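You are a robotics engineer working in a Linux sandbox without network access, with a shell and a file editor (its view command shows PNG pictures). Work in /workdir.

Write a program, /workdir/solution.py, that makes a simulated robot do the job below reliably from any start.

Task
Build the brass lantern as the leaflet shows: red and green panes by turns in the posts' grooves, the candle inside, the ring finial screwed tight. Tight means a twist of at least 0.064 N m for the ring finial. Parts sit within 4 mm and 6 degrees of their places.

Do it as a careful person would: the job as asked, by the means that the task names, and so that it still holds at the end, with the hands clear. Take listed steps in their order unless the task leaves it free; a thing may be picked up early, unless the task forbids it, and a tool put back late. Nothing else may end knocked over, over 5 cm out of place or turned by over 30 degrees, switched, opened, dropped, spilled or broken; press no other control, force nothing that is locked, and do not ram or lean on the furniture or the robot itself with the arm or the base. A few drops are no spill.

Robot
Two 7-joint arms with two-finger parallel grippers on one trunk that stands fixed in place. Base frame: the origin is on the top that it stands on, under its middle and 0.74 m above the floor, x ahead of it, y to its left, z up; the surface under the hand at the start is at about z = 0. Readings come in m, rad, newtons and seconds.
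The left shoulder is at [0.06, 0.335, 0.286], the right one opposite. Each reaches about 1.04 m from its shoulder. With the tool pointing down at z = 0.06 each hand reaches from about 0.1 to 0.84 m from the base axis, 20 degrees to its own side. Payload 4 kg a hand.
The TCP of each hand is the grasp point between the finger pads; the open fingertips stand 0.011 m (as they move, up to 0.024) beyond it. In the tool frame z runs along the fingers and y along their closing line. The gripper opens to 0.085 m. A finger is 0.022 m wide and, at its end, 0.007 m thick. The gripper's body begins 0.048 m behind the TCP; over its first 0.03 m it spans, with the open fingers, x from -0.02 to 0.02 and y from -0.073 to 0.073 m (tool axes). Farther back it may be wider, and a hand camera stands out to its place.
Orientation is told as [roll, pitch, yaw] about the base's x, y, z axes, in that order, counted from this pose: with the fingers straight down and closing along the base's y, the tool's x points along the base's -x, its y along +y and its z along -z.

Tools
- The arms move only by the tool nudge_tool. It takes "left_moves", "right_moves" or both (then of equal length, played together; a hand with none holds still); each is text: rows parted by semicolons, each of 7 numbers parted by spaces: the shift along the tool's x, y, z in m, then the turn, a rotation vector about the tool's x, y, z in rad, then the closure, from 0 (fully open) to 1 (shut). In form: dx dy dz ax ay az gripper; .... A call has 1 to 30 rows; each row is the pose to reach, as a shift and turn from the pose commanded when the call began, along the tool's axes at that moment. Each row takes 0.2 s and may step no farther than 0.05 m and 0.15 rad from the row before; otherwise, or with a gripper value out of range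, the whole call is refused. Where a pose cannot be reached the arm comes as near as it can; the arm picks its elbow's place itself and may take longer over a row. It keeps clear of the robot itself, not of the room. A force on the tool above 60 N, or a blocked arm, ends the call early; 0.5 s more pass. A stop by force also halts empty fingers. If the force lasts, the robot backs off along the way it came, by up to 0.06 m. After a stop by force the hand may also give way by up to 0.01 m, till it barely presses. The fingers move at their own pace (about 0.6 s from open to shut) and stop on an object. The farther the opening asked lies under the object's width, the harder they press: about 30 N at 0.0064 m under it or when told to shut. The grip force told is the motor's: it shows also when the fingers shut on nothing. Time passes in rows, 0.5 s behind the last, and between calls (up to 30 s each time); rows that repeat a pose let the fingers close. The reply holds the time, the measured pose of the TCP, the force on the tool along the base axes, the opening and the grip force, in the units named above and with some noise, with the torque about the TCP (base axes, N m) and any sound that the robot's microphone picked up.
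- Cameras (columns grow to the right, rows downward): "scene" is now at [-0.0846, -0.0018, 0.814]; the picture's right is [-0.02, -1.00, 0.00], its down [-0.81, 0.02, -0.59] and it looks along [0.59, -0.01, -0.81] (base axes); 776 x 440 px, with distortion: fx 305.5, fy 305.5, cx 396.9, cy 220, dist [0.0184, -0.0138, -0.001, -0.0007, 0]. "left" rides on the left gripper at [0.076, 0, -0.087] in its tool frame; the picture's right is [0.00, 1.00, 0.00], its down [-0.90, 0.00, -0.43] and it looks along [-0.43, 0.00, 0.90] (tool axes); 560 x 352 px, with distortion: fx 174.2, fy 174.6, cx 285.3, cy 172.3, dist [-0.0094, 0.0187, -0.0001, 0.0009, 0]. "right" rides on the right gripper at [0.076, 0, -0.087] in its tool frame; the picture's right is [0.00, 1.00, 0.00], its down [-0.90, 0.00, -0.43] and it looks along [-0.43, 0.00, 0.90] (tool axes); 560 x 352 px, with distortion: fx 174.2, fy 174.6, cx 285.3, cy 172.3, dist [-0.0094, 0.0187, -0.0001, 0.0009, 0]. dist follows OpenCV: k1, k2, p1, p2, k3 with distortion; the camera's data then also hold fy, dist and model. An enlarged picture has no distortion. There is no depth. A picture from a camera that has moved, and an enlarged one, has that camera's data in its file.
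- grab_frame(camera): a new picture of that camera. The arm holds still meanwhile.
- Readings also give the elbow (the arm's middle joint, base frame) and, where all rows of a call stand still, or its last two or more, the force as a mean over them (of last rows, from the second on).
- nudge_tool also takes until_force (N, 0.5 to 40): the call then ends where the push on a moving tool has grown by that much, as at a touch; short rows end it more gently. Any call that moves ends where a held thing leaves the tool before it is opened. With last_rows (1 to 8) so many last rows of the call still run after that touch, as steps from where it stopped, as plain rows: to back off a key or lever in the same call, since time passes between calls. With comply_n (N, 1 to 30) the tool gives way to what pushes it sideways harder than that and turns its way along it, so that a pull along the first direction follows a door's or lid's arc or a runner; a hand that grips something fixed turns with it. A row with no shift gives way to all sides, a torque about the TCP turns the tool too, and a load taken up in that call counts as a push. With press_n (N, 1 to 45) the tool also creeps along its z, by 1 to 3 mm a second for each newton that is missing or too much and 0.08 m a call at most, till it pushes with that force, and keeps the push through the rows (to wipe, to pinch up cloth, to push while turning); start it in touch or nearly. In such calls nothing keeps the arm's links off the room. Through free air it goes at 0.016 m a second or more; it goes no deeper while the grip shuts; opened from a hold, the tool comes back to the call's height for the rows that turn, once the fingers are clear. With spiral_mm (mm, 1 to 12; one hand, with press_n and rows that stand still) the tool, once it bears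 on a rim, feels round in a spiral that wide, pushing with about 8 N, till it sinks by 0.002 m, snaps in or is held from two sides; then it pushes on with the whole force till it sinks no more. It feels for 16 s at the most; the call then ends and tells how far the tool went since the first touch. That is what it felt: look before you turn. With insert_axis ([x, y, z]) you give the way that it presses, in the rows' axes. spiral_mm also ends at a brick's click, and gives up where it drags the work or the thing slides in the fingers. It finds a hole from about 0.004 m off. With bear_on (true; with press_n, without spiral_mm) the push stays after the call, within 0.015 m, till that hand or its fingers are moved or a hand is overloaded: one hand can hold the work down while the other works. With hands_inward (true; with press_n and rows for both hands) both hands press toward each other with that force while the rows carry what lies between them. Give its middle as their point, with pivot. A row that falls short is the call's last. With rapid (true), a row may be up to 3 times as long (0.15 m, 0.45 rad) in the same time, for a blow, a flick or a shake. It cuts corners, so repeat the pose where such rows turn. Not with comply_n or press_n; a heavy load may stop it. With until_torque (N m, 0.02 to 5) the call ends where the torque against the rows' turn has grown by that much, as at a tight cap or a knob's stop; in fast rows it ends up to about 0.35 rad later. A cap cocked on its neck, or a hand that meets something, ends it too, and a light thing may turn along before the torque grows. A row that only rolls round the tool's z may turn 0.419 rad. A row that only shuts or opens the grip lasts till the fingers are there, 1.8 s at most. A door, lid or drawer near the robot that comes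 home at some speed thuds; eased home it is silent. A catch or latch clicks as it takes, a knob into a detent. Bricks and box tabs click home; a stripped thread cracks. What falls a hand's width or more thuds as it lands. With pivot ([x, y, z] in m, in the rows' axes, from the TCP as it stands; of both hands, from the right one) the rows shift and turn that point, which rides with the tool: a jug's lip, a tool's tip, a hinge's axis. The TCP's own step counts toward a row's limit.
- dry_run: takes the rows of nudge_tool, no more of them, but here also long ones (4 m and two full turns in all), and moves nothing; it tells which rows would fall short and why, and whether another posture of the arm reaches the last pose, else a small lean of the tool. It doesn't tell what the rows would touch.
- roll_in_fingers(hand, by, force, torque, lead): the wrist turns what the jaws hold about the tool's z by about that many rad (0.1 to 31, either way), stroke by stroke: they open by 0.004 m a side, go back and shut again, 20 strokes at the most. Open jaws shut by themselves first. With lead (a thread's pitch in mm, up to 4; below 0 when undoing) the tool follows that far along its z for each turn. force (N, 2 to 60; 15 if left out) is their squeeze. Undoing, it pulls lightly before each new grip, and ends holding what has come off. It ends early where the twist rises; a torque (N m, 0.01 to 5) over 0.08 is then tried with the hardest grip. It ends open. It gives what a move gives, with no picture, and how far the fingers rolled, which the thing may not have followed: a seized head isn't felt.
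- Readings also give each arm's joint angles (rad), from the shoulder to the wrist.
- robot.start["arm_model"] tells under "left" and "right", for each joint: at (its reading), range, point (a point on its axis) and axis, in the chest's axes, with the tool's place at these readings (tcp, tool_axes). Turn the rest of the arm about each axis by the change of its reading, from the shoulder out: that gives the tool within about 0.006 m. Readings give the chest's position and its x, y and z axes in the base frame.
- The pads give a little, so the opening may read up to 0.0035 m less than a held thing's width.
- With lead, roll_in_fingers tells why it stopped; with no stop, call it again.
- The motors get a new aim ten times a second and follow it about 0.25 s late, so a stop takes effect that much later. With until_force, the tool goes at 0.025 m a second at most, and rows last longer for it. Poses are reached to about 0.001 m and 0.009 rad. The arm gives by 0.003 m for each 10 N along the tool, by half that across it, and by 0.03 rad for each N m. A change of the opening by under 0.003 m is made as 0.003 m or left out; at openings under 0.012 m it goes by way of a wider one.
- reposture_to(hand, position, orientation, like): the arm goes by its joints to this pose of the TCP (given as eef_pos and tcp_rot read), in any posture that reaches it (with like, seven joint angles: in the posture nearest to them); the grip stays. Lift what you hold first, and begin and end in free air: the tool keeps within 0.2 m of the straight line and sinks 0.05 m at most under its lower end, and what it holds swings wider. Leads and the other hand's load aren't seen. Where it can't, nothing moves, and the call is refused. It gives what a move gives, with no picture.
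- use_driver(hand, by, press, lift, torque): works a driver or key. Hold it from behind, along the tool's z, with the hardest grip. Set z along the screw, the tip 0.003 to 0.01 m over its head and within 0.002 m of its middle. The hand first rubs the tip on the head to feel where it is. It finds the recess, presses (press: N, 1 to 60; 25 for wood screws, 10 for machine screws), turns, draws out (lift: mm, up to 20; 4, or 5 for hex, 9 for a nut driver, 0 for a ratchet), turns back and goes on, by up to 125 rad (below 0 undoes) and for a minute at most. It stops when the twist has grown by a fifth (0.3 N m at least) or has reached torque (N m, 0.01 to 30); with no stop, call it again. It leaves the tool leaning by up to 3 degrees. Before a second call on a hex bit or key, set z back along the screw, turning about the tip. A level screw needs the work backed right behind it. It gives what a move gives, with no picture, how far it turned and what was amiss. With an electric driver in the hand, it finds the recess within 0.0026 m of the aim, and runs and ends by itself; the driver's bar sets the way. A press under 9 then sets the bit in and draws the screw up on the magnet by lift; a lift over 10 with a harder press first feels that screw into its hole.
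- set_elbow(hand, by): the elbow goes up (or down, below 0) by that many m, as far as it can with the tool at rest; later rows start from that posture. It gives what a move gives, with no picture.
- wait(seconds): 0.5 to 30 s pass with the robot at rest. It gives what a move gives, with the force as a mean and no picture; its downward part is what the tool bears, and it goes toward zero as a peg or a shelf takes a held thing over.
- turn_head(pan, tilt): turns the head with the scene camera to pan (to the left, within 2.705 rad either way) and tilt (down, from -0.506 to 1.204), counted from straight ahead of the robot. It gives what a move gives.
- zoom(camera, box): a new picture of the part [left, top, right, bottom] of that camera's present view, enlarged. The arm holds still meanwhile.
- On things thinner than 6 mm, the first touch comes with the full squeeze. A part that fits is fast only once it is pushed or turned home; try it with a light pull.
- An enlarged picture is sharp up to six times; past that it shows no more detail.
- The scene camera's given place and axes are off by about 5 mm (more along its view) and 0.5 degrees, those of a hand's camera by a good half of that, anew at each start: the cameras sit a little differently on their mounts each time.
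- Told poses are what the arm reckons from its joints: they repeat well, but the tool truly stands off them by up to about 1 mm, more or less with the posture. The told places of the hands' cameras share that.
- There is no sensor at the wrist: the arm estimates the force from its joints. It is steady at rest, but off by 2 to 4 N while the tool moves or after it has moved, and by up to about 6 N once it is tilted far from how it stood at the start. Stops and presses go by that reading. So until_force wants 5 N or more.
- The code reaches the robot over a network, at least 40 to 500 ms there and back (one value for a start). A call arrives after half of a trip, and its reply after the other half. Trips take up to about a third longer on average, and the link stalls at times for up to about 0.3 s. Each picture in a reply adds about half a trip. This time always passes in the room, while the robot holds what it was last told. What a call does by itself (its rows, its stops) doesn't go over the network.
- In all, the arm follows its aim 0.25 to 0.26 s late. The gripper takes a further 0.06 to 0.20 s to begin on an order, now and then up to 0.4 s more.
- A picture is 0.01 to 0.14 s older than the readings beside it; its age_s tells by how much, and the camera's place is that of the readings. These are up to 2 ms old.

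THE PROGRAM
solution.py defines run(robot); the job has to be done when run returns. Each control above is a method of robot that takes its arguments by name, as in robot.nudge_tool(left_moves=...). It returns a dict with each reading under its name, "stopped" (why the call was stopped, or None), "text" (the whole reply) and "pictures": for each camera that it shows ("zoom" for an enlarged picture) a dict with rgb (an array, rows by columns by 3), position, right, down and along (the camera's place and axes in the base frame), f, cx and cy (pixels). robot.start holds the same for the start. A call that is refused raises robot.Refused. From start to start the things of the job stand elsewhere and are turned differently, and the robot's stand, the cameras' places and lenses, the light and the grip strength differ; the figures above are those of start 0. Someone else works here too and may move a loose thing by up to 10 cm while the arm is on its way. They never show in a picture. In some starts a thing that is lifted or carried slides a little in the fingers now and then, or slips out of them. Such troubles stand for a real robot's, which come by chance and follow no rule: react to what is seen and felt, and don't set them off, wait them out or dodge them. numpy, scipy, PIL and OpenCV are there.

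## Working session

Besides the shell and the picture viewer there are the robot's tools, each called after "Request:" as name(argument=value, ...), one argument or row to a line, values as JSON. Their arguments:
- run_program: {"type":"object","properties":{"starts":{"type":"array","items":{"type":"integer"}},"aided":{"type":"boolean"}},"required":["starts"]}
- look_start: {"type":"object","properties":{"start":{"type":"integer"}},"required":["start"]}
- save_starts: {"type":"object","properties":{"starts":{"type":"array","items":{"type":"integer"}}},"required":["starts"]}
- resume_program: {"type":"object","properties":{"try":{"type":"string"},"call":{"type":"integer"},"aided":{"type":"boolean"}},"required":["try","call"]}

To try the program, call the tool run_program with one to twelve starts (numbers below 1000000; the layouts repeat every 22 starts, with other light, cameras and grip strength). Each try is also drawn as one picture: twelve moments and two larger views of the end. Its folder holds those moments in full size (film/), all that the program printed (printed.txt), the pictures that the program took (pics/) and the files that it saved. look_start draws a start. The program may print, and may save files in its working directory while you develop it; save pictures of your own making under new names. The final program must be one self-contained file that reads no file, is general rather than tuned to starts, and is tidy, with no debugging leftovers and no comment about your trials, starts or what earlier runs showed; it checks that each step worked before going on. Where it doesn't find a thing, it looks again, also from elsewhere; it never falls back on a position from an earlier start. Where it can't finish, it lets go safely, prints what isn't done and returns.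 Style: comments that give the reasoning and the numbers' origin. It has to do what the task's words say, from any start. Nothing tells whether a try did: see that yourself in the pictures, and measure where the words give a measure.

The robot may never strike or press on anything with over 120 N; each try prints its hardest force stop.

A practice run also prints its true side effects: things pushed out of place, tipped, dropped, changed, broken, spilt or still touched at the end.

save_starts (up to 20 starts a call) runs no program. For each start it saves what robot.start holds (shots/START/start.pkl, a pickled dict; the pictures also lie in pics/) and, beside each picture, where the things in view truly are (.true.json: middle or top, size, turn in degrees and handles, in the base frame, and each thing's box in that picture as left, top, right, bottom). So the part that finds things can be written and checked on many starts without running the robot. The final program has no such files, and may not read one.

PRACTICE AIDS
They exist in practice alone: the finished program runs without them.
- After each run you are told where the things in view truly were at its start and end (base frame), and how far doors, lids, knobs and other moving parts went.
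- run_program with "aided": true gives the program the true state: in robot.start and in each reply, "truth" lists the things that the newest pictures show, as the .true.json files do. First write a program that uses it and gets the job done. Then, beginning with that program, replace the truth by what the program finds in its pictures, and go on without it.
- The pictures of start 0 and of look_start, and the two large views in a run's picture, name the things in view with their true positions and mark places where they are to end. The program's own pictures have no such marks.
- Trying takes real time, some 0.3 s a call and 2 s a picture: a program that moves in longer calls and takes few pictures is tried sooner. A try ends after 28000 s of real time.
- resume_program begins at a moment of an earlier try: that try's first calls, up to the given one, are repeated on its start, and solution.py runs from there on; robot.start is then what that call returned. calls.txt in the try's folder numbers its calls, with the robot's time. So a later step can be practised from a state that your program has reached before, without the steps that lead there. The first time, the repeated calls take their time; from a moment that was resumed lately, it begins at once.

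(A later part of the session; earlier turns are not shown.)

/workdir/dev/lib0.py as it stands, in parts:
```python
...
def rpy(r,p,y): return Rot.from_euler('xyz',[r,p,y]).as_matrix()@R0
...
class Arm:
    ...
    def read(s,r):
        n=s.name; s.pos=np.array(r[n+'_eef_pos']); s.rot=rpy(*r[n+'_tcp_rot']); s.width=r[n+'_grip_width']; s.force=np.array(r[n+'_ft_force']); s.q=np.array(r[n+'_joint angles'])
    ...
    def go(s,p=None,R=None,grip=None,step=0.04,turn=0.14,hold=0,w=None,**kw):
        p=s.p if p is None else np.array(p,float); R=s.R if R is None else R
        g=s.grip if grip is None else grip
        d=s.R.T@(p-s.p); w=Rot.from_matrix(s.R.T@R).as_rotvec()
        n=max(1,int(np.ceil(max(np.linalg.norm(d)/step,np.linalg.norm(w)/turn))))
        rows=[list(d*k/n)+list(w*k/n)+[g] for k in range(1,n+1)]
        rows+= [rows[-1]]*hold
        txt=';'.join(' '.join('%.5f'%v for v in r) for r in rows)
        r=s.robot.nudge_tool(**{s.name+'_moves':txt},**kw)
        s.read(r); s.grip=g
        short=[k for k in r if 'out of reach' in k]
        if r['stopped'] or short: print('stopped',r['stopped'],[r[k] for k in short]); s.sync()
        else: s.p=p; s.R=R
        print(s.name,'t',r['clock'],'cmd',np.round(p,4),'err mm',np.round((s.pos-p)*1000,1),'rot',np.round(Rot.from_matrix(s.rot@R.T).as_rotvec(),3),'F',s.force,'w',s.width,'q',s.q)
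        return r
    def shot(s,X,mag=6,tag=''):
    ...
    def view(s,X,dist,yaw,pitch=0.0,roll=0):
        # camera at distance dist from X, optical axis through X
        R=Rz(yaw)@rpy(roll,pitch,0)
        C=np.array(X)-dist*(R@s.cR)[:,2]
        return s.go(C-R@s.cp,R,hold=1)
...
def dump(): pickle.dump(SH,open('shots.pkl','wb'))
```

View /workdir/view/a.png

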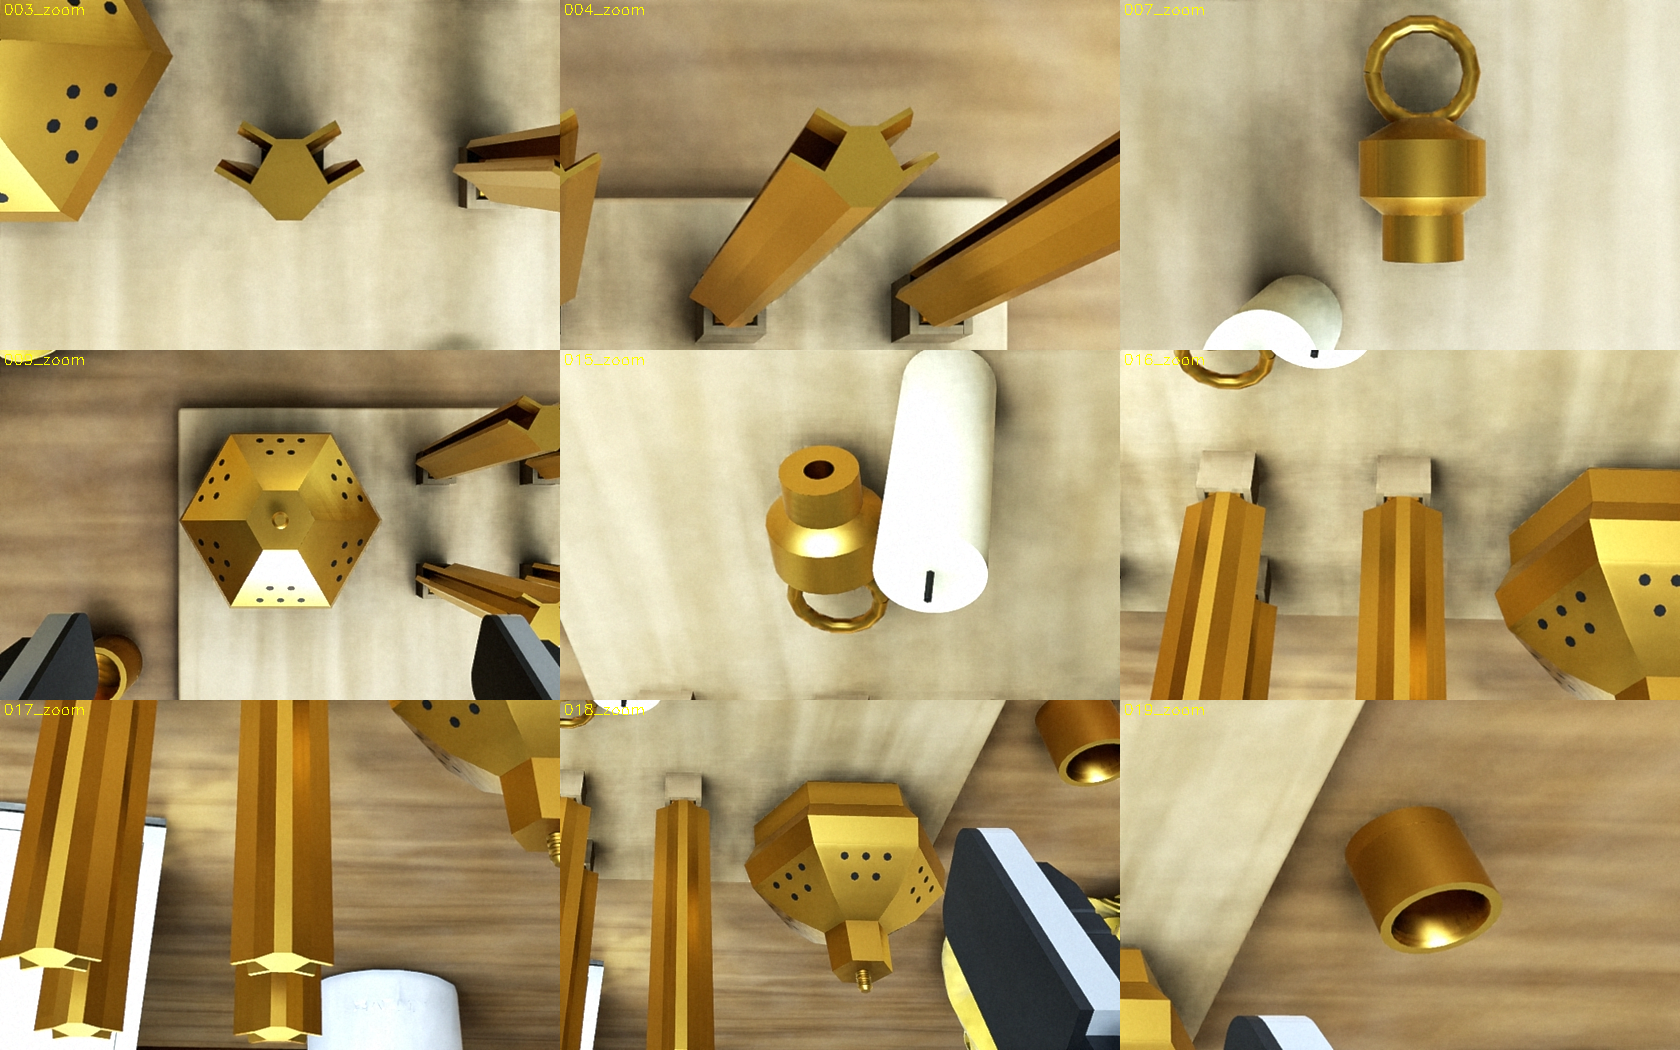

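```bash
cd /workdir; python3 -c "
import pickle
S=pickle.load(open('runs/006_start0/shots.pkl','rb'))
for k,p in S.items():
    t=p['truth']
    print(k,p['position'],p['f'],p['cx'],p['cy'],type(t), [(x['name'],x['centre']) for x in (t if isinstance(t,list) else [])][:20] if k in('fin_top','roof_top') else len(t))
print(S['fin_top']['truth'])
"; python3 -c "
import json
for s in range(20):
    n=set()
    for c in ['scene','left','right']:
        T=json.load(open(f'/workdir/shots/{s}/pics/000_{c}.true.json'))['things']
        n|={t['name'] for t in T}
    print(s,len(T),n-{'grooved post','green pane','red pane','lantern base','candle cup','lantern candle','lantern crown'}, end='; ')
"
```

```text
post_top [ 0.5062 -0.2591  0.2958] 1034.7 282.0 173.7 <class 'list'> 16
post_top2 [ 0.5061 -0.2591  0.2959] 1033.3 -41.1 517.2 <class 'list'> 16
fin_top [ 0.5932 -0.2142  0.2601] 1048.2 285.1 170.8 <class 'list'> [('lantern base', [0.514, 0.006, 0.013]), ('grooved post', [0.451, -0.26, 0.067]), ('grooved post', [0.451, -0.207, 0.067]), ('grooved post', [0.45, -0.154, 0.067]), ('grooved post', [0.507, -0.26, 0.067]), ('grooved post', [0.507, -0.207, 0.067]), ('grooved post', [0.506, -0.154, 0.067]), ('red pane', [0.61, 0.181, 0.058]), ('green pane', [0.54, 0.187, 0.058]), ('red pane', [0.575, 0.184, 0.058]), ('green pane', [0.471, 0.193, 0.058]), ('red pane', [0.436, 0.196, 0.058]), ('green pane', [0.506, 0.19, 0.058]), ('candle cup', [0.553, -0.425, 0.014]), ('lantern candle', [0.629, -0.242, 0.039]), ('lantern crown', [0.427, 0.352, 0.021])]
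roof_top [ 0.4777 -0.335   0.2799] 517.0 279.7 172.8 <class 'list'> [('lantern base', [0.514, 0.006, 0.013]), ('grooved post', [0.451, -0.26, 0.067]), ('grooved post', [0.451, -0.207, 0.067]), ('grooved post', [0.45, -0.154, 0.067]), ('grooved post', [0.507, -0.26, 0.067]), ('grooved post', [0.507, -0.207, 0.067]), ('grooved post', [0.506, -0.154, 0.067]), ('red pane', [0.61, 0.181, 0.058]), ('green pane', [0.54, 0.187, 0.058]), ('red pane', [0.575, 0.184, 0.058]), ('green pane', [0.471, 0.193, 0.058]), ('red pane', [0.436, 0.196, 0.058]), ('green pane', [0.506, 0.19, 0.058]), ('candle cup', [0.553, -0.425, 0.014]), ('lantern candle', [0.629, -0.242, 0.039]), ('lantern crown', [0.427, 0.352, 0.021])]
fin_obl [ 0.7646 -0.2555  0.2125] 1036.5 460.8 248.2 <class 'list'> 16
post_foot [ 0.7646 -0.2557  0.2126] 1036.5 288.1 4.4 <class 'list'> 16
post_head [ 0.7646 -0.2557  0.2126] 1047.4 291.1 -267.6 <class 'list'> 16
roof_obl [ 0.7646 -0.2557  0.2126] 693.3 126.2 5.1 <class 'list'> 16
cup [ 0.7646 -0.2557  0.2126] 1034.7 -295.5 132.2 <class 'list'> 16
[{'name': 'lantern base', 'centre': [0.514, 0.006, 0.013], 'size': [0.164, 0.142, 0.026], 'yaw': 30.0, 'tilt': 0, 'foot_top_z': [0.0, 0.026]}, {'name': 'grooved post', 'centre': [0.451, -0.26, 0.067], 'size': [0.016, 0.024, 0.117], 'yaw': 0.0, 'tilt': 0, 'foot_top_z': [0.009, 0.126]}, {'name': 'grooved post', 'centre': [0.451, -0.207, 0.067], 'size': [0.016, 0.024, 0.117], 'yaw': 0.0, 'tilt': 0, 'foot_top_z': [0.009, 0.126]}, {'name': 'grooved post', 'centre': [0.45, -0.154, 0.067], 'size': [0.016, 0.024, 0.117], 'yaw': 0.0, 'tilt': 0, 'foot_top_z': [0.009, 0.126]}, {'name': 'grooved post', 'centre': [0.507, -0.26, 0.067], 'size': [0.016, 0.024, 0.117], 'yaw': 0.0, 'tilt': 0, 'foot_top_z': [0.009, 0.126]}, {'name': 'grooved post',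 'centre': [0.507, -0.207, 0.067], 'size': [0.016, 0.024, 0.117], 'yaw': 0.0, 'tilt': 0, 'foot_top_z': [0.009, 0.126]}, {'name': 'grooved post', 'centre': [0.506, -0.154, 0.067], 'size': [0.016, 0.024, 0.117], 'yaw': 0.0, 'tilt': 0, 'foot_top_z': [0.009, 0.126]}, {'name': 'red pane', 'centre': [0.61, 0.181, 0.058], 'size': [0.05, 0.003, 0.1], 'yaw': 85.0, 'tilt': 0, 'foot_top_z': [0.008, 0.108]}, {'name': 'green pane', 'centre': [0.54, 0.187, 0.058], 'size': [0.05, 0.003, 0.1], 'yaw': 85.0, 'tilt': 0, 'foot_top_z': [0.008, 0.108]}, {'name': 'red pane', 'centre': [0.575, 0.184, 0.058], 'size': [0.05, 0.003, 0.1], 'yaw': 85.0, 'tilt': 0, 'foot_top_z': [0.008, 0.108]}, {'name': 'green pane', 'centre': [0.471, 0.193, 0.058], 'size': [0.05, 0.003, 0.1], 'yaw': 85.0, 'tilt': 0, 'foot_top_z': [0.008, 0.108]}, {'name': 'red pane', 'centre': [0.436, 0.196, 0.058], 'size': [0.05, 0.003, 0.1], 'yaw': 85.0, 'tilt': 0, 'foot_top_z': [0.008, 0.108]}, {'name': 'green pane', 'centre': [0.506, 0.19, 0.058], 'size': [0.05, 0.003, 0.1], 'yaw': 85.0, 'tilt': 0, 'foot_top_z': [0.008, 0.108]}, {'name': 'candle cup', 'centre': [0.553, -0.425, 0.014], 'size': [0.03, 0.03, 0.028], 'yaw': 164.0, 'tilt': 0, 'foot_top_z': [0.0, 0.028]}, {'name': 'lantern candle', 'centre': [0.629, -0.242, 0.039], 'size': [0.021, 0.021, 0.062], 'yaw': 143.0, 'tilt': 0, 'foot_top_z': [0.008, 0.07]}, {'name': 'lantern crown', 'centre': [0.427, 0.352, 0.021], 'size': [0.151, 0.131, 0.027], 'yaw': -157.0, 'tilt': 6, 'foot_top_z': [-0.003, 0.045]}]
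0 16 set(); 1 16 set(); 2 16 set(); 3 16 set(); 4 16 set(); 5 16 set(); 6 16 set(); 7 16 set(); 8 16 set(); 9 16 set(); 10 16 set(); 11 16 set(); 12 16 set(); 13 16 set(); 14 16 set(); 15 16 set(); 16 16 set(); 17 16 set(); 18 16 set(); 19 16 set(); 
```

Request:
save_starts(
  starts=[22,23,24,25,26,27,28,29,30,31,32,33,34,35,36,37,38,39,40,41],
)

```text
shots/22: start.pkl, pics/000_scene.true.json, pics/000_right.true.json, pics/000_left.true.json
shots/23: start.pkl, pics/000_scene.true.json, pics/000_right.true.json, pics/000_left.true.json
shots/24: start.pkl, pics/000_scene.true.json, pics/000_right.true.json, pics/000_left.true.json
shots/25: start.pkl, pics/000_scene.true.json, pics/000_right.true.json, pics/000_left.true.json
shots/26: start.pkl, pics/000_scene.true.json, pics/000_right.true.json, pics/000_left.true.json
shots/27: start.pkl, pics/000_scene.true.json, pics/000_right.true.json, pics/000_left.true.json
shots/28: start.pkl, pics/000_scene.true.json, pics/000_right.true.json, pics/000_left.true.json
shots/29: start.pkl, pics/000_scene.true.json, pics/000_right.true.json, pics/000_left.true.json
shots/30: start.pkl, pics/000_scene.true.json, pics/000_right.true.json, pics/000_left.true.json
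shots/31: start.pkl, pics/000_scene.true.json, pics/000_right.true.json, pics/000_left.true.json
shots/32: start.pkl, pics/000_scene.true.json, pics/000_right.true.json, pics/000_left.true.json
shots/33: start.pkl, pics/000_scene.true.json, pics/000_right.true.json, pics/000_left.true.json
shots/34: start.pkl, pics/000_scene.true.json, pics/000_right.true.json, pics/000_left.true.json
shots/35: start.pkl, pics/000_scene.true.json, pics/000_right.true.json, pics/000_left.true.json
shots/36: start.pkl, pics/000_scene.true.json, pics/000_right.true.json, pics/000_left.true.json
shots/37: start.pkl, pics/000_scene.true.json, pics/000_right.true.json, pics/000_left.true.json
shots/38: start.pkl, pics/000_scene.true.json, pics/000_right.true.json, pics/000_left.true.json
shots/39: start.pkl, pics/000_scene.true.json, pics/000_right.true.json, pics/000_left.true.json
shots/40: start.pkl, pics/000_scene.true.json, pics/000_right.true.json, pics/000_left.true.json
shots/41: start.pkl, pics/000_scene.true.json, pics/000_right.true.json, pics/000_left.true.json
```

```bash
cd /workdir; cat > dev/vis0.py <<'EOF'
import numpy as np, cv2, pickle
def project(c,X):
    v=(np.asarray(X,float)-c['position'])@np.array([c['right'],c['down'],c['along']]).T
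    x,y=v[...,0]/v[...,2],v[...,1]/v[...,2]
    if 'dist' in c:
        k1,k2,p1,p2,k3=c['dist']; r=x*x+y*y; g=1+k1*r+k2*r*r+k3*r**3
        x,y=x*g+2*p1*x*y+p2*(r+2*x*x),y*g+p1*(r+2*y*y)+2*p2*x*y
    return np.stack([c['cx']+c['f']*x,c['cy']+c.get('fy',c['f'])*y],-1)
def ortho(c,x0,x1,y0,y1,z,res):
    xs=np.arange(x1,x0,-res); ys=np.arange(y1,y0,-res)
    X,Y=np.meshgrid(xs,ys,indexing='ij')
    uv=project(c,np.stack([X,Y,np.full_like(X,z)],-1)).astype(np.float32)
    return cv2.remap(c['rgb'],uv[...,0],uv[...,1],cv2.INTER_CUBIC)
def save(f,im): cv2.imwrite(f,im[...,::-1] if im.ndim==3 else im)
EOF
python3 -c "
exec(open('dev/vis0.py').read())
L=[]
for s in range(20):
    d=pickle.load(open(f'shots/{s}/start.pkl','rb'))
    o=ortho(d['pictures']['scene'],0.28,0.76,-0.62,0.56,0.01,0.0022).copy()
    cv2.putText(o,str(s),(3,14),0,0.5,(255,255,0),1); L.append(o)
L.append(L[0]*0)
save('view/a.png',np.vstack([np.hstack(L[i:i+3]) for i in range(0,21,3)]))
"
```

```text
(no output)
```

View /workdir/view/a.png

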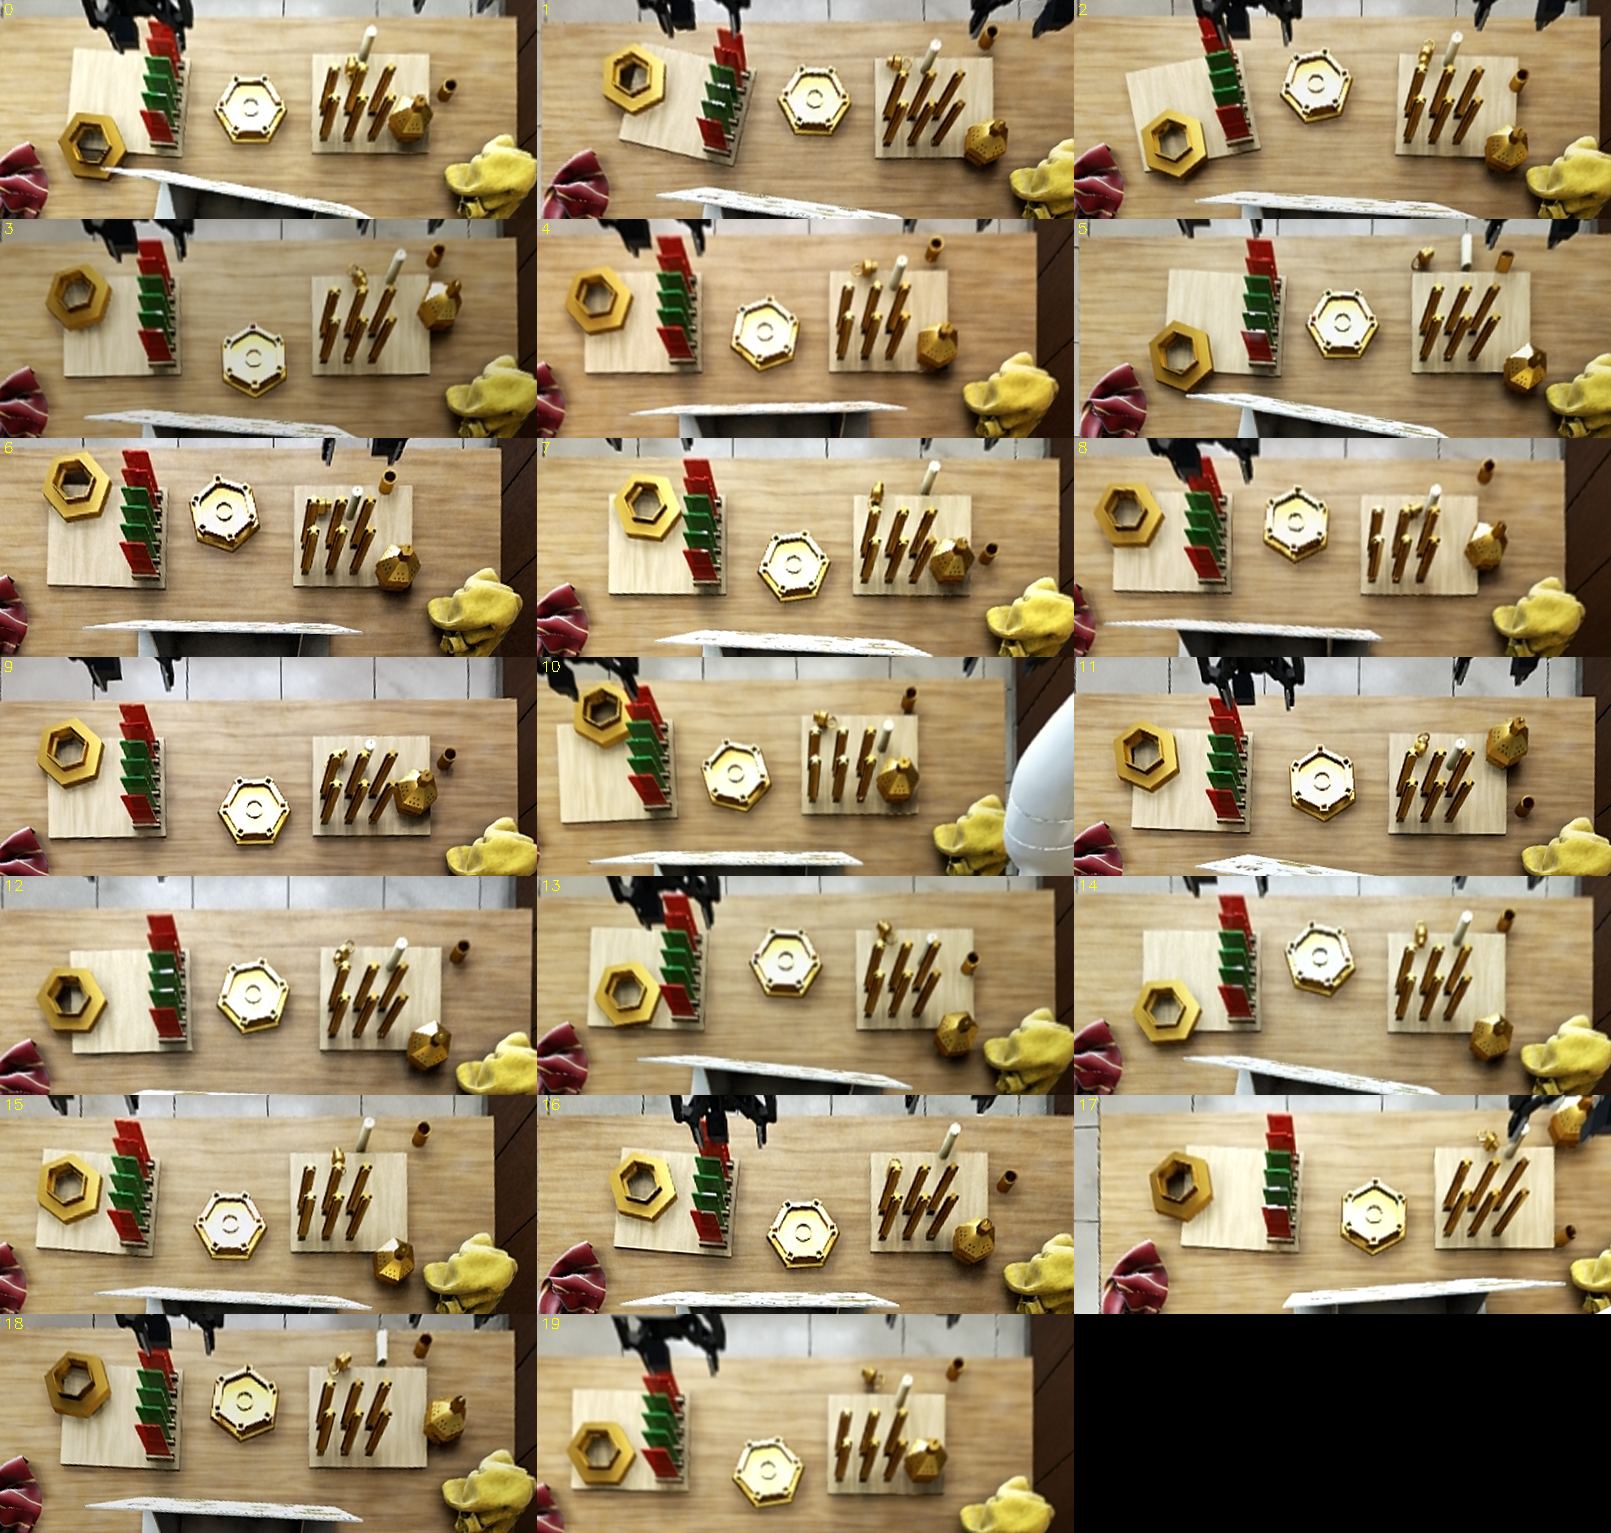

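```bash
cd /workdir; cat >> dev/vis0.py <<'EOF'
def ray(c,u,v):
    d=c['along']+c['right']*(u-c['cx'])/c['f']+c['down']*(v-c['cy'])/c.get('fy',c['f']); return d/np.linalg.norm(d)
def onz(c,u,v,z):
    d=ray(c,u,v); return c['position']+d*(z-c['position'][2])/d[2]
def onv(c,u,v,xy):
    d=ray(c,u,v); t=(np.array(xy)-c['position'][:2])@d[:2]/(d[:2]@d[:2]); return c['position']+t*d
def tri(obs):
    A=np.zeros((3,3)); b=np.zeros(3)
    for c,u,v in obs:
        d=ray(c,u,v); M=np.eye(3)-np.outer(d,d); A+=M; b+=M@c['position']
    return np.linalg.solve(A,b)
np.set_printoptions(precision=4,suppress=True,linewidth=200)
EOF
python3 -c "
exec(open('dev/vis0.py').read())
S=pickle.load(open('runs/006_start0/shots.pkl','rb'))
t,o=S['roof_top'],S['roof_obl']
print('stud',tri([(t,280,170),(o,305,289)]))
for n,(u,v) in dict(knobtop=(304,272)).items(): print(n,onv(o,u,v,[0.477,-0.335]))
print('eave',tri([(t,331,257),(o,254,115)]),tri([(t,230,257),(o,354,116)]))
print('roof top',tri([(t,298,199),(o,279,220)]))
print('fin', onz(S['fin_top'],303,262,0.022),onz(S['fin_top'],303,15,0.016),onz(S['fin_top'],240,170,0.022),onz(S['fin_top'],366,170,0.022))
print('fin hole',tri([(S['fin_top'],303,263),(S['fin_obl'],259,118)]))
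"

```

```text
stud [ 0.4783 -0.3361  0.0953]
knobtop [ 0.478  -0.3385  0.0878]
eave [ 0.5195 -0.3139  0.038 ] [ 0.5192 -0.3594  0.0366]
roof top [ 0.4898 -0.3279  0.0704]
fin [ 0.6149 -0.21    0.022 ] [ 0.558  -0.2097  0.016 ] [ 0.594  -0.2242  0.022 ] [ 0.5941 -0.1956  0.022 ]
fin hole [ 0.6146 -0.2113  0.0252]
```

```bash
cd /workdir; cat dev/lib0.py > solution.py; cat >> solution.py <<'EOF'
def G(w): return float(np.clip(1-w/0.085,0,1))
def run(robot):
    L=Arm(robot,'left'); R=Arm(robot,'right')
    L.go([0.48,0.15,0.27],rpy(-0.9,0,0))
    # post
    P=np.array([0.507,-0.26,0.126]); Y=rpy(0,0,-np.pi/2)
    R.go(P+[0,0,0.06],Y,grip=G(0.034))
    R.go(P+[0,0,0.0],step=0.02,hold=1)
    R.shot(P,4,'post_open')
    r=R.go(grip=1); print(r['text'])
    R.shot(P,4,'post_shut'); R.shot(P-[0,0,0.11],6,'post_shut_foot')
    R.go(P+[0,0,0.03],step=0.01,hold=3)
    R.shot(P-[0,0,0.09],6,'post_up_foot')
    R.go(P+[0,0,0.16])
    R.go([0.52,-0.15,0.30],Rot.from_rotvec([0.6,0,0]).as_matrix()@Y,hold=1)
    X=R.pos+R.rot@[0,0,0.11]
    L.shot(X,6,'post_foot_a'); L.shot(R.pos+R.rot@[0,0,0.05],2.5,'post_all')
    R.go([0.52,-0.15,0.30],Rot.from_rotvec([0.6,0,0]).as_matrix()@rpy(0,0,0),hold=1)
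    X=R.pos+R.rot@[0,0,0.11]
    L.shot(X,6,'post_foot_b')
    R.go([0.52,-0.15,0.30],Rot.from_rotvec([1.45,0,0]).as_matrix()@rpy(0,0,0),hold=1)
    X=R.pos+R.rot@[0,0,0.11]
    L.shot(X,6,'post_foot_c')
    R.go(P+[0,0,0.16],Y)
    R.go(P+[0,0,0.03],hold=1)
    r=R.go(P+[0,0,-0.003],step=0.005,until_force=8); print(r['text'])
    R.go(grip=G(0.034)); R.go(P+[0,0,0.06])
    # roof
    X=np.array([0.4783,-0.3361,0.088])
    R.go(X+[0,0,0.1],grip=G(0.04)); R.go(X+[0,0,0.008],step=0.02,hold=1); R.go(grip=1); R.go(X+[0,0,0.2],hold=3)
    R.go([0.52,-0.15,0.30],Rot.from_rotvec([0.8,0,0]).as_matrix()@Y,hold=1)
    L.shot(R.pos+R.rot@[0,0,0.05],3,'roof_a')
    R.go([0.52,-0.15,0.30],Rot.from_rotvec([1.45,0,0]).as_matrix()@rpy(0,0,0),hold=1)
    L.shot(R.pos+R.rot@[0,0,0.05],3,'roof_b')
    R.go(X+[0,0,0.2],Y); R.go(X+[0,0,0.02]); R.go(X+[0,0,0.006],step=0.005,until_force=8); R.go(grip=G(0.04)); R.go(X+[0,0,0.2])
    R.go([0.48,-0.15,0.27],rpy(0.9,0,0))
    # crown
    C=np.array([0.427,0.352,0.03]); a=np.radians(-157+30+60*4)
    u=np.array([np.cos(a),np.sin(a),0]); Y=rpy(0,0,a-np.pi/2)
    L.go(C+0.048*u+[0,0,0.2],Y,grip=G(0.06)); L.go(C+0.048*u+[0,0,0.03]); L.go(C+0.048*u+[0,0,0.0],step=0.005,until_force=8); L.go(grip=1)
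    L.shot(C,1.5,'crown_held')
    L.go(C+0.048*u+[0,0,0.2],hold=3)
    L.go([0.52,0.17,0.32],rpy(-0.8,0,0),hold=1)
    R.shot(L.pos+L.rot@[0,-0.048,0.02],2,'crown_a')
    L.go([0.52,0.17,0.27],rpy(-1.45,0,0),hold=1)
    R.shot(L.pos+L.rot@[0,-0.048,0.02],2,'crown_b');R.shot(L.pos+L.rot@[0.04,-0.048,0.02],5,'crown_c')
    dump()
EOF
```

```text
(no output)
```

Request:
run_program(
  starts=[0],
  aided=true,
)

```text
start 0: the program ran to its end; ended at 73 s after 47 calls; force stops 0; side effects: lantern crown is still touched; picture: runs/008_start0/film.png
truly, at the start (base frame, m): lantern base middle [0.514, 0.006, 0.013], turned 30.0 degrees; grooved post middle [0.451, -0.26, 0.067], turned 0.0 degrees; grooved post middle [0.451, -0.207, 0.067], turned 0.0 degrees; grooved post middle [0.45, -0.154, 0.067], turned 0.0 degrees; grooved post middle [0.507, -0.26, 0.067], turned 0.0 degrees; grooved post middle [0.507, -0.207, 0.067], turned 0.0 degrees; grooved post middle [0.506, -0.154, 0.067], turned 0.0 degrees; red pane middle [0.61, 0.181, 0.058], turned 85.0 degrees; green pane middle [0.54, 0.187, 0.058], turned 85.0 degrees; red pane middle [0.575, 0.184, 0.058], turned 85.0 degrees; green pane middle [0.471, 0.193, 0.058], turned 85.0 degrees; red pane middle [0.436, 0.196, 0.058], turned 85.0 degrees; green pane middle [0.506, 0.19, 0.058], turned 85.0 degrees; candle cup middle [0.553, -0.425, 0.014], turned 164.0 degrees; lantern candle middle [0.629, -0.242, 0.039], turned 143.0 degrees; lantern crown middle [0.427, 0.352, 0.021], turned -157.0 degrees
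truly, at the end (base frame, m): lantern base middle [0.514, 0.006, 0.013], turned 30.0 degrees; grooved post middle [0.451, -0.26, 0.067], turned 0.0 degrees; grooved post middle [0.451, -0.207, 0.067], turned 0.0 degrees; grooved post middle [0.45, -0.154, 0.067], turned 0.0 degrees; grooved post middle [0.507, -0.26, 0.067], turned 0.0 degrees; grooved post middle [0.507, -0.207, 0.067], turned 0.0 degrees; grooved post middle [0.506, -0.154, 0.067], turned 0.0 degrees; red pane middle [0.61, 0.181, 0.058], turned 85.0 degrees; green pane middle [0.54, 0.187, 0.058], turned 85.0 degrees; red pane middle [0.575, 0.184, 0.058], turned 85.0 degrees; green pane middle [0.471, 0.193, 0.058], turned 85.0 degrees; red pane middle [0.436, 0.196, 0.058], turned 85.0 degrees; green pane middle [0.506, 0.19, 0.058], turned 85.0 degrees; candle cup middle [0.553, -0.425, 0.014], turned 164.0 degrees; lantern candle middle [0.629, -0.242, 0.039], turned 143.0 degrees; lantern crown middle [0.52, 0.153, 0.316], turned -175.0 degrees
 -0.15  0.3 ] err mm [ 0.7 -0.2  0.1] rot [ 0.002  0.003 -0.003] F [-1.1 -4.3  0.1] w 0.0228 q [-0.929  1.62  -1.754  1.717  0.36   0.84   2.772]
right t 47.1 cmd [ 0.4783 -0.3361  0.288 ] err mm [-0.1 -0.2  0.2] rot [ 0.002 -0.002 -0.   ] F [ 0.2 -0.9 -1. ] w 0.0228 q [-0.679  0.442 -0.981  1.564  0.372  1.333  1.225]
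right t 49.5 cmd [ 0.4783 -0.3361  0.108 ] err mm [ 0.4 -1.3  0.2] rot [ 0.003 -0.002 -0.002] F [ 0.6 -1.  -0.9] w 0.0228 q [-0.539  0.661 -0.775  1.873  0.602  0.855  1.028]
stopped stopped in row 3 (right hand): the force on the tool changed by as much as was asked; the commanded pose now lies on the row's line, as far along as the tool got []
right t 51.1 cmd [ 0.4783 -0.3361  0.094 ] err mm [ 0.1 -0.3  2.3] rot [ 0.003 -0.002 -0.002] F [ 1.4 -1.8  0.1] w 0.0228 q [-0.524  0.681 -0.756  1.885  0.621  0.826  1.011]
right t 52.9 cmd [ 0.4784 -0.3364  0.0963] err mm [0. 0. 0.] rot [0. 0. 0.] F [ 1.2 -1.7  0. ] w 0.04 q [-0.524  0.681 -0.754  1.885  0.621  0.826  1.011]
right t 54.5 cmd [ 0.4783 -0.3361  0.288 ] err mm [-0.3  0.6 -0.5] rot [-0.    -0.001 -0.   ] F [ 1.1 -2.2 -0.5] w 0.04 q [-0.656  0.426 -0.935  1.567  0.347  1.321  1.246]
right t 57.8 cmd [ 0.48 -0.15  0.27] err mm [ 0.1  0.5 -0.9] rot [-0.003  0.004  0.004] F [ 0.1 -3.2 -1.7] w 0.04 q [-0.908  1.112 -1.599  1.784  0.394  0.885  2.567]
left t 60.1 cmd [0.4082 0.3962 0.23  ] err mm [ 1.4 -0.4  2.3] rot [ 0.004  0.001 -0.005] F [1.1 0.7 0.5] w 0.0604 q [-1.002  0.382 -1.082  1.869  0.382  1.115  2.522]
left t 61.9 cmd [0.4082 0.3962 0.06  ] err mm [0.2 0.9 1.4] rot [ 0.004  0.004 -0.005] F [0.9 0.8 0. ] w 0.0604 q [-0.712  0.667 -0.74   2.119  0.768  0.649  2.178]
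left t 63.8 cmd [0.4082 0.3962 0.03  ] err mm [0.9 0.9 1.4] rot [ 0.004  0.003 -0.003] F [2.  1.1 0.1] w 0.0604 q [-0.651  0.723 -0.653  2.138  0.857  0.567  2.101]
left t 65.5 cmd [0.4082 0.3962 0.03  ] err mm [0.8 0.9 1.2] rot [ 0.005  0.002 -0.005] F [2.8 0.4 0.1] w 0.0344 q [-0.651  0.723 -0.653  2.138  0.857  0.567  2.101]
left t 68.0 cmd [0.4082 0.3962 0.23  ] err mm [1.  0.1 1.2] rot [ 0.008  0.005 -0.003] F [ 2.1  0.2 -2.3] w 0.0344 q [-0.997  0.386 -1.079  1.869  0.386  1.119  2.517]
left t 70.3 cmd [0.52 0.17 0.32] err mm [ 1.2 -1.3  0.1] rot [ 0.001  0.002 -0.002] F [-0.9  4.  -1.3] w 0.0344 q [-0.826  0.843 -1.365  1.531  0.075  1.079  2.808]
left t 72.4 cmd [0.52 0.17 0.27] err mm [ 0.6 -0.5 -0.4] rot [ 0.007  0.002 -0.004] F [-0.9  3.7  2.2] w 0.0344 q [-0.965  1.642 -1.689  1.698  0.328  0.885  2.866]
```

```bash
cd /workdir; grep -v "^left_\|^chest\|^head\|right_elbow\|right_joint" runs/008_start0/printed.txt | cut -c1-170 | head -40; cat > dev/ms.py <<'EOF'
import sys,pickle,cv2,numpy as np
S=pickle.load(open(sys.argv[1],'rb')); cols=int(sys.argv[2]); keys=sys.argv[3:] or list(S)
ims=[]
for k in keys:
    i=S[k]['rgb'][...,::-1].copy(); cv2.putText(i,str(k),(3,14),0,0.5,(255,255,0),1); ims.append(i)
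h=max(i.shape[0] for i in ims); w=max(i.shape[1] for i in ims)
ims=[cv2.copyMakeBorder(i,0,h-i.shape[0],0,w-i.shape[1],0) for i in ims]
while len(ims)%cols: ims.append(np.zeros_like(ims[0]))
cv2.imwrite('/workdir/view/a.png',np.vstack([np.hstack(ims[i:i+cols]) for i in range(0,len(ims),cols)]))
EOF
python3 dev/ms.py runs/008_start0/shots.pkl 3 post_open post_shut post_up_foot post_foot_a post_foot_b post_foot_c roof_a roof_b crown_held crown_a crown_b crown_c
```

```text
left t 2.0 cmd [0.48 0.15 0.27] err mm [ 0.4 -0.4  0.5] rot [ 0.003  0.002 -0.004] F [-1.7  2.6 -2.4] w 0.0852 q [-0.876  0.834 -1.262  1.784 -0.129  0.846  3.051]
right t 5.1 cmd [ 0.507 -0.26   0.186] err mm [-0.7  0.5 -0.3] rot [-0.003  0.    -0.004] F [ 0.7 -0.8  0.3] w 0.0336 q [-0.405  0.63  -0.897  1.655  0.539  1.122  0.927]
right t 6.6 cmd [ 0.507 -0.26   0.126] err mm [-0.4  0.4 -0.2] rot [-0.002 -0.002 -0.001] F [ 0.7 -1.  -0.3] w 0.0336 q [-0.363  0.707 -0.824  1.738  0.618  0.976  0.866]
right t 8.1 cmd [ 0.507 -0.26   0.126] err mm [-0.3  0.3  0.1] rot [-0.002 -0.002 -0.001] F [ 0.8 -1.  -0.1] w 0.0156 q [-0.363  0.705 -0.826  1.738  0.618  0.976  0.866]
clock: 8.1
right_eef_pos: [0.5067, -0.2597, 0.1261]
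right_tcp_rot: [0.002, -0.002, -1.572]
right_ft_force: [0.8, -1.0, -0.1]
right_mean force: [0.85, -0.97, -0.24]
right_ft_torque: [0.13, 0.13, 0.18]
right_grip_width: 0.0156
right_grip_force: 29.7
right joints allow a turn about the tool's z of: [5.411, -2.618]
right t 10.5 cmd [ 0.507 -0.26   0.156] err mm [ 0.1 -0.2  0.3] rot [-0.002 -0.002 -0.001] F [-0.2 -1.  -2. ] w 0.0156 q [-0.382  0.663 -0.857  1.698  0.572  1.047  0.904
right t 12.3 cmd [ 0.507 -0.26   0.286] err mm [-0.3  0.8  0.5] rot [-0.002 -0.     0.001] F [ 0.3 -0.4 -0.9] w 0.0156 q [-0.433  0.531 -0.963  1.452  0.436  1.386  1.026
right t 14.2 cmd [ 0.52 -0.15  0.3 ] err mm [-0.2 -0.4  0.1] rot [ 0.002 -0.002  0.003] F [-0.1 -3.5 -1.1] w 0.0156 q [-0.663  0.705 -1.206  1.517  0.103  1.086  1.175]
right t 18.0 cmd [ 0.52 -0.15  0.3 ] err mm [ 0.   0.4 -0.1] rot [-0.002  0.003  0.   ] F [ 1.1 -2.7 -1.2] w 0.0156 q [-0.7    0.96  -1.595  1.508  0.539  1.192  2.375]
right t 20.5 cmd [ 0.52 -0.15  0.3 ] err mm [ 0.1 -0.7  0.5] rot [-0.     0.002  0.   ] F [-1.2 -3.5  1.5] w 0.0156 q [-0.92   1.649 -1.794  1.716  0.422  0.86   2.716]
right t 24.4 cmd [ 0.507 -0.26   0.286] err mm [-0.2  0.3  0.5] rot [ 0.    -0.002  0.004] F [ 0.7 -1.2  0. ] w 0.0156 q [-0.41   0.51  -0.908  1.457  0.403  1.37   1.059
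right t 26.0 cmd [ 0.507 -0.26   0.156] err mm [0.1 0.3 0.1] rot [ 0.    -0.002  0.004] F [ 0.2 -0.1 -0.6] w 0.0156 q [-0.354  0.642 -0.799  1.7    0.527  1.026  0.948]
stopped stopped in row 7 (right hand): the force on the tool changed by as much as was asked; the commanded pose now lies on the row's line, as far along as the tool got 
right t 28.5 cmd [ 0.507 -0.26   0.123] err mm [0.  0.4 3.1] rot [0.    0.    0.004] F [ 0.7 -2.6 -0.4] w 0.0156 q [-0.34   0.689 -0.78   1.737  0.579  0.96   0.904]
clock: 28.5
right_eef_pos: [0.507, -0.2596, 0.1261]
right_tcp_rot: [0.0, 0.0, -1.567]
right_ft_force: [0.7, -2.6, -0.4]
right_ft_torque: [0.18, 0.22, 0.12]
right_grip_width: 0.0156
right_grip_force: 30.2
right joints allow a turn about the tool's z of: [5.411, -2.618]
stopped in row 7 (right hand): the force on the tool changed by as much as was asked; the commanded pose now lies on the row's line, as far along as the tool got
right t 29.8 cmd [ 0.507  -0.2596  0.1261] err mm [ 0.  -0.1 -0.1] rot [ 0.     0.    -0.002] F [ 0.8 -2.5 -0.7] w 0.0336 q [-0.34   0.689 -0.78   1.737  0.579  0.96   0.
right t 31.0 cmd [ 0.507 -0.26   0.186] err mm [ 0.  -0.4  0.2] rot [ 0.    -0.002  0.   ] F [ 0.  -1.1  0. ] w 0.0336 q [-0.379  0.607 -0.838  1.655  0.496  1.103  0.976
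right t 32.2 cmd [ 0.4783 -0.3361  0.188 ] err mm [-1.  -0.8  0.1] rot [ 0.002 -0.002 -0.   ] F [ 0.2 -0.7 -0.9] w 0.0408 q [-0.607  0.538 -0.867  1.768  0.464  1.052  1.
right t 34.1 cmd [ 0.4783 -0.3361  0.096 ] err mm [-0.8 -0.7  0.1] rot [0. 0. 0.] F [ 0.7 -1.4  0. ] w 0.0408 q [-0.522  0.681 -0.754  1.887  0.627  0.827  1.009]
right t 35.4 cmd [ 0.4783 -0.3361  0.096 ] err mm [-0.8 -0.7  0.3] rot [0. 0. 0.] F [ 1.  -1.4  1. ] w 0.0228 q [-0.522  0.679 -0.756  1.887  0.625  0.827  1.009]
right t 37.6 cmd [ 0.4783 -0.3361  0.288 ] err mm [-0.6  0.1 -0.1] rot [0. 0. 0.] F [ 1.7 -1.4 -2.2] w 0.0228 q [-0.651  0.428 -0.934  1.564  0.351  1.328  1.25 ]
right t 39.7 cmd [ 0.52 -0.15  0.3 ] err mm [ 0.6 -0.7  0.2] rot [-0.003 -0.003 -0.003] F [ 0.7 -4.5 -1.3] w 0.0228 q [-0.756  0.757 -1.187  1.581 -0.096  1.     1.386]
right t 43.2 cmd [ 0.52 -0.15  0.3 ] err mm [ 0.7 -0.2  0.1] rot [ 0.002  0.003 -0.003] F [-1.1 -4.3  0.1] w 0.0228 q [-0.929  1.62  -1.754  1.717  0.36   0.84   2.772]
right t 47.1 cmd [ 0.4783 -0.3361  0.288 ] err mm [-0.1 -0.2  0.2] rot [ 0.002 -0.002 -0.   ] F [ 0.2 -0.9 -1. ] w 0.0228 q [-0.679  0.442 -0.981  1.564  0.372  1.333  1.
```

View /workdir/view/a.png

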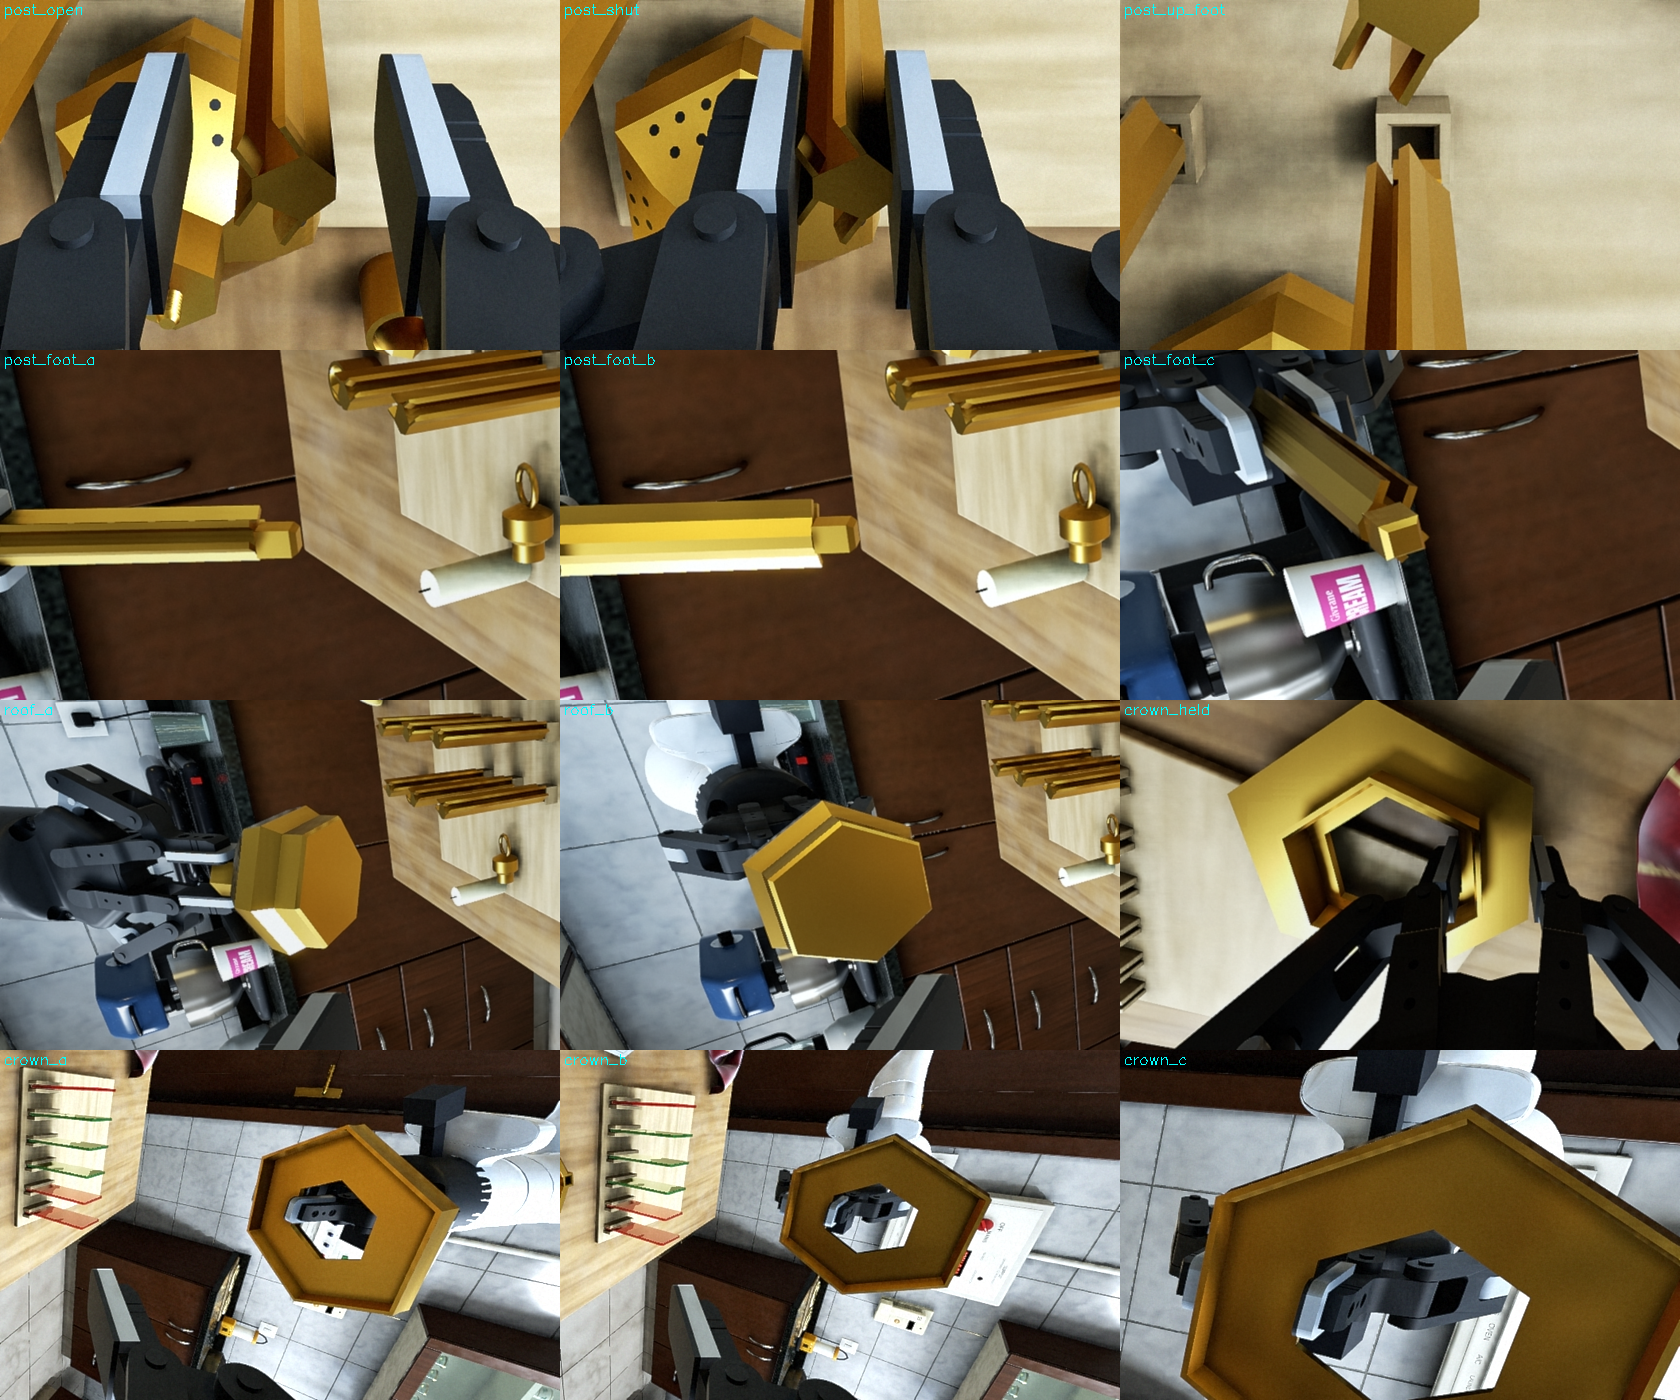

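```bash
cd /workdir; sed -i "s/        print(s.name,'t'/        if VERB: print(s.name,'t'/; s/^SH={}/SH={}; VERB=False/" dev/lib0.py; cat dev/lib0.py > solution.py; cat >> solution.py <<'EOF'
def G(w): return float(np.clip(1-w/0.085,0,1))
def run(robot):
    L=Arm(robot,'left'); R=Arm(robot,'right')
    T={t['name']:t for t in robot.start['truth']}
    B=np.array(T['lantern base']['centre'])
    R.go([0.45,-0.35,0.3])
    for A,sg in ((L,1),(R,-1)):
        A.go(B+[0,0,0.25])
        k=0
        for h,yaws in ((0.09,(0,1.5,3.0,4.5)),(0.22,(4.5,3.0,1.5,0))):
            for y in yaws:
                A.go(B+[0,0,h],rpy(0,0,sg*y),hold=1)
                A.shot(B,1.7 if h<0.1 else 2.8,f'{A.name}{k}'); k+=1
        A.view(B,0.22,0,0.44); A.shot(B,1.9,f'{A.name}{k}'); k+=1
        if sg==1:
            A.view(B,0.2,0,-0.45); A.shot(B,1.9,f'{A.name}{k}'); k+=1
            A.shot(B+[-0.04,0.03,0],5,'det1');A.shot(B+[0.03,0.03,0],5,'det2')
        A.go(B+[0,0,0.25],rpy(0,0,0))
        A.go([0.45,sg*0.35,0.3])
    dump()
EOF
```

```text
(no output)
```

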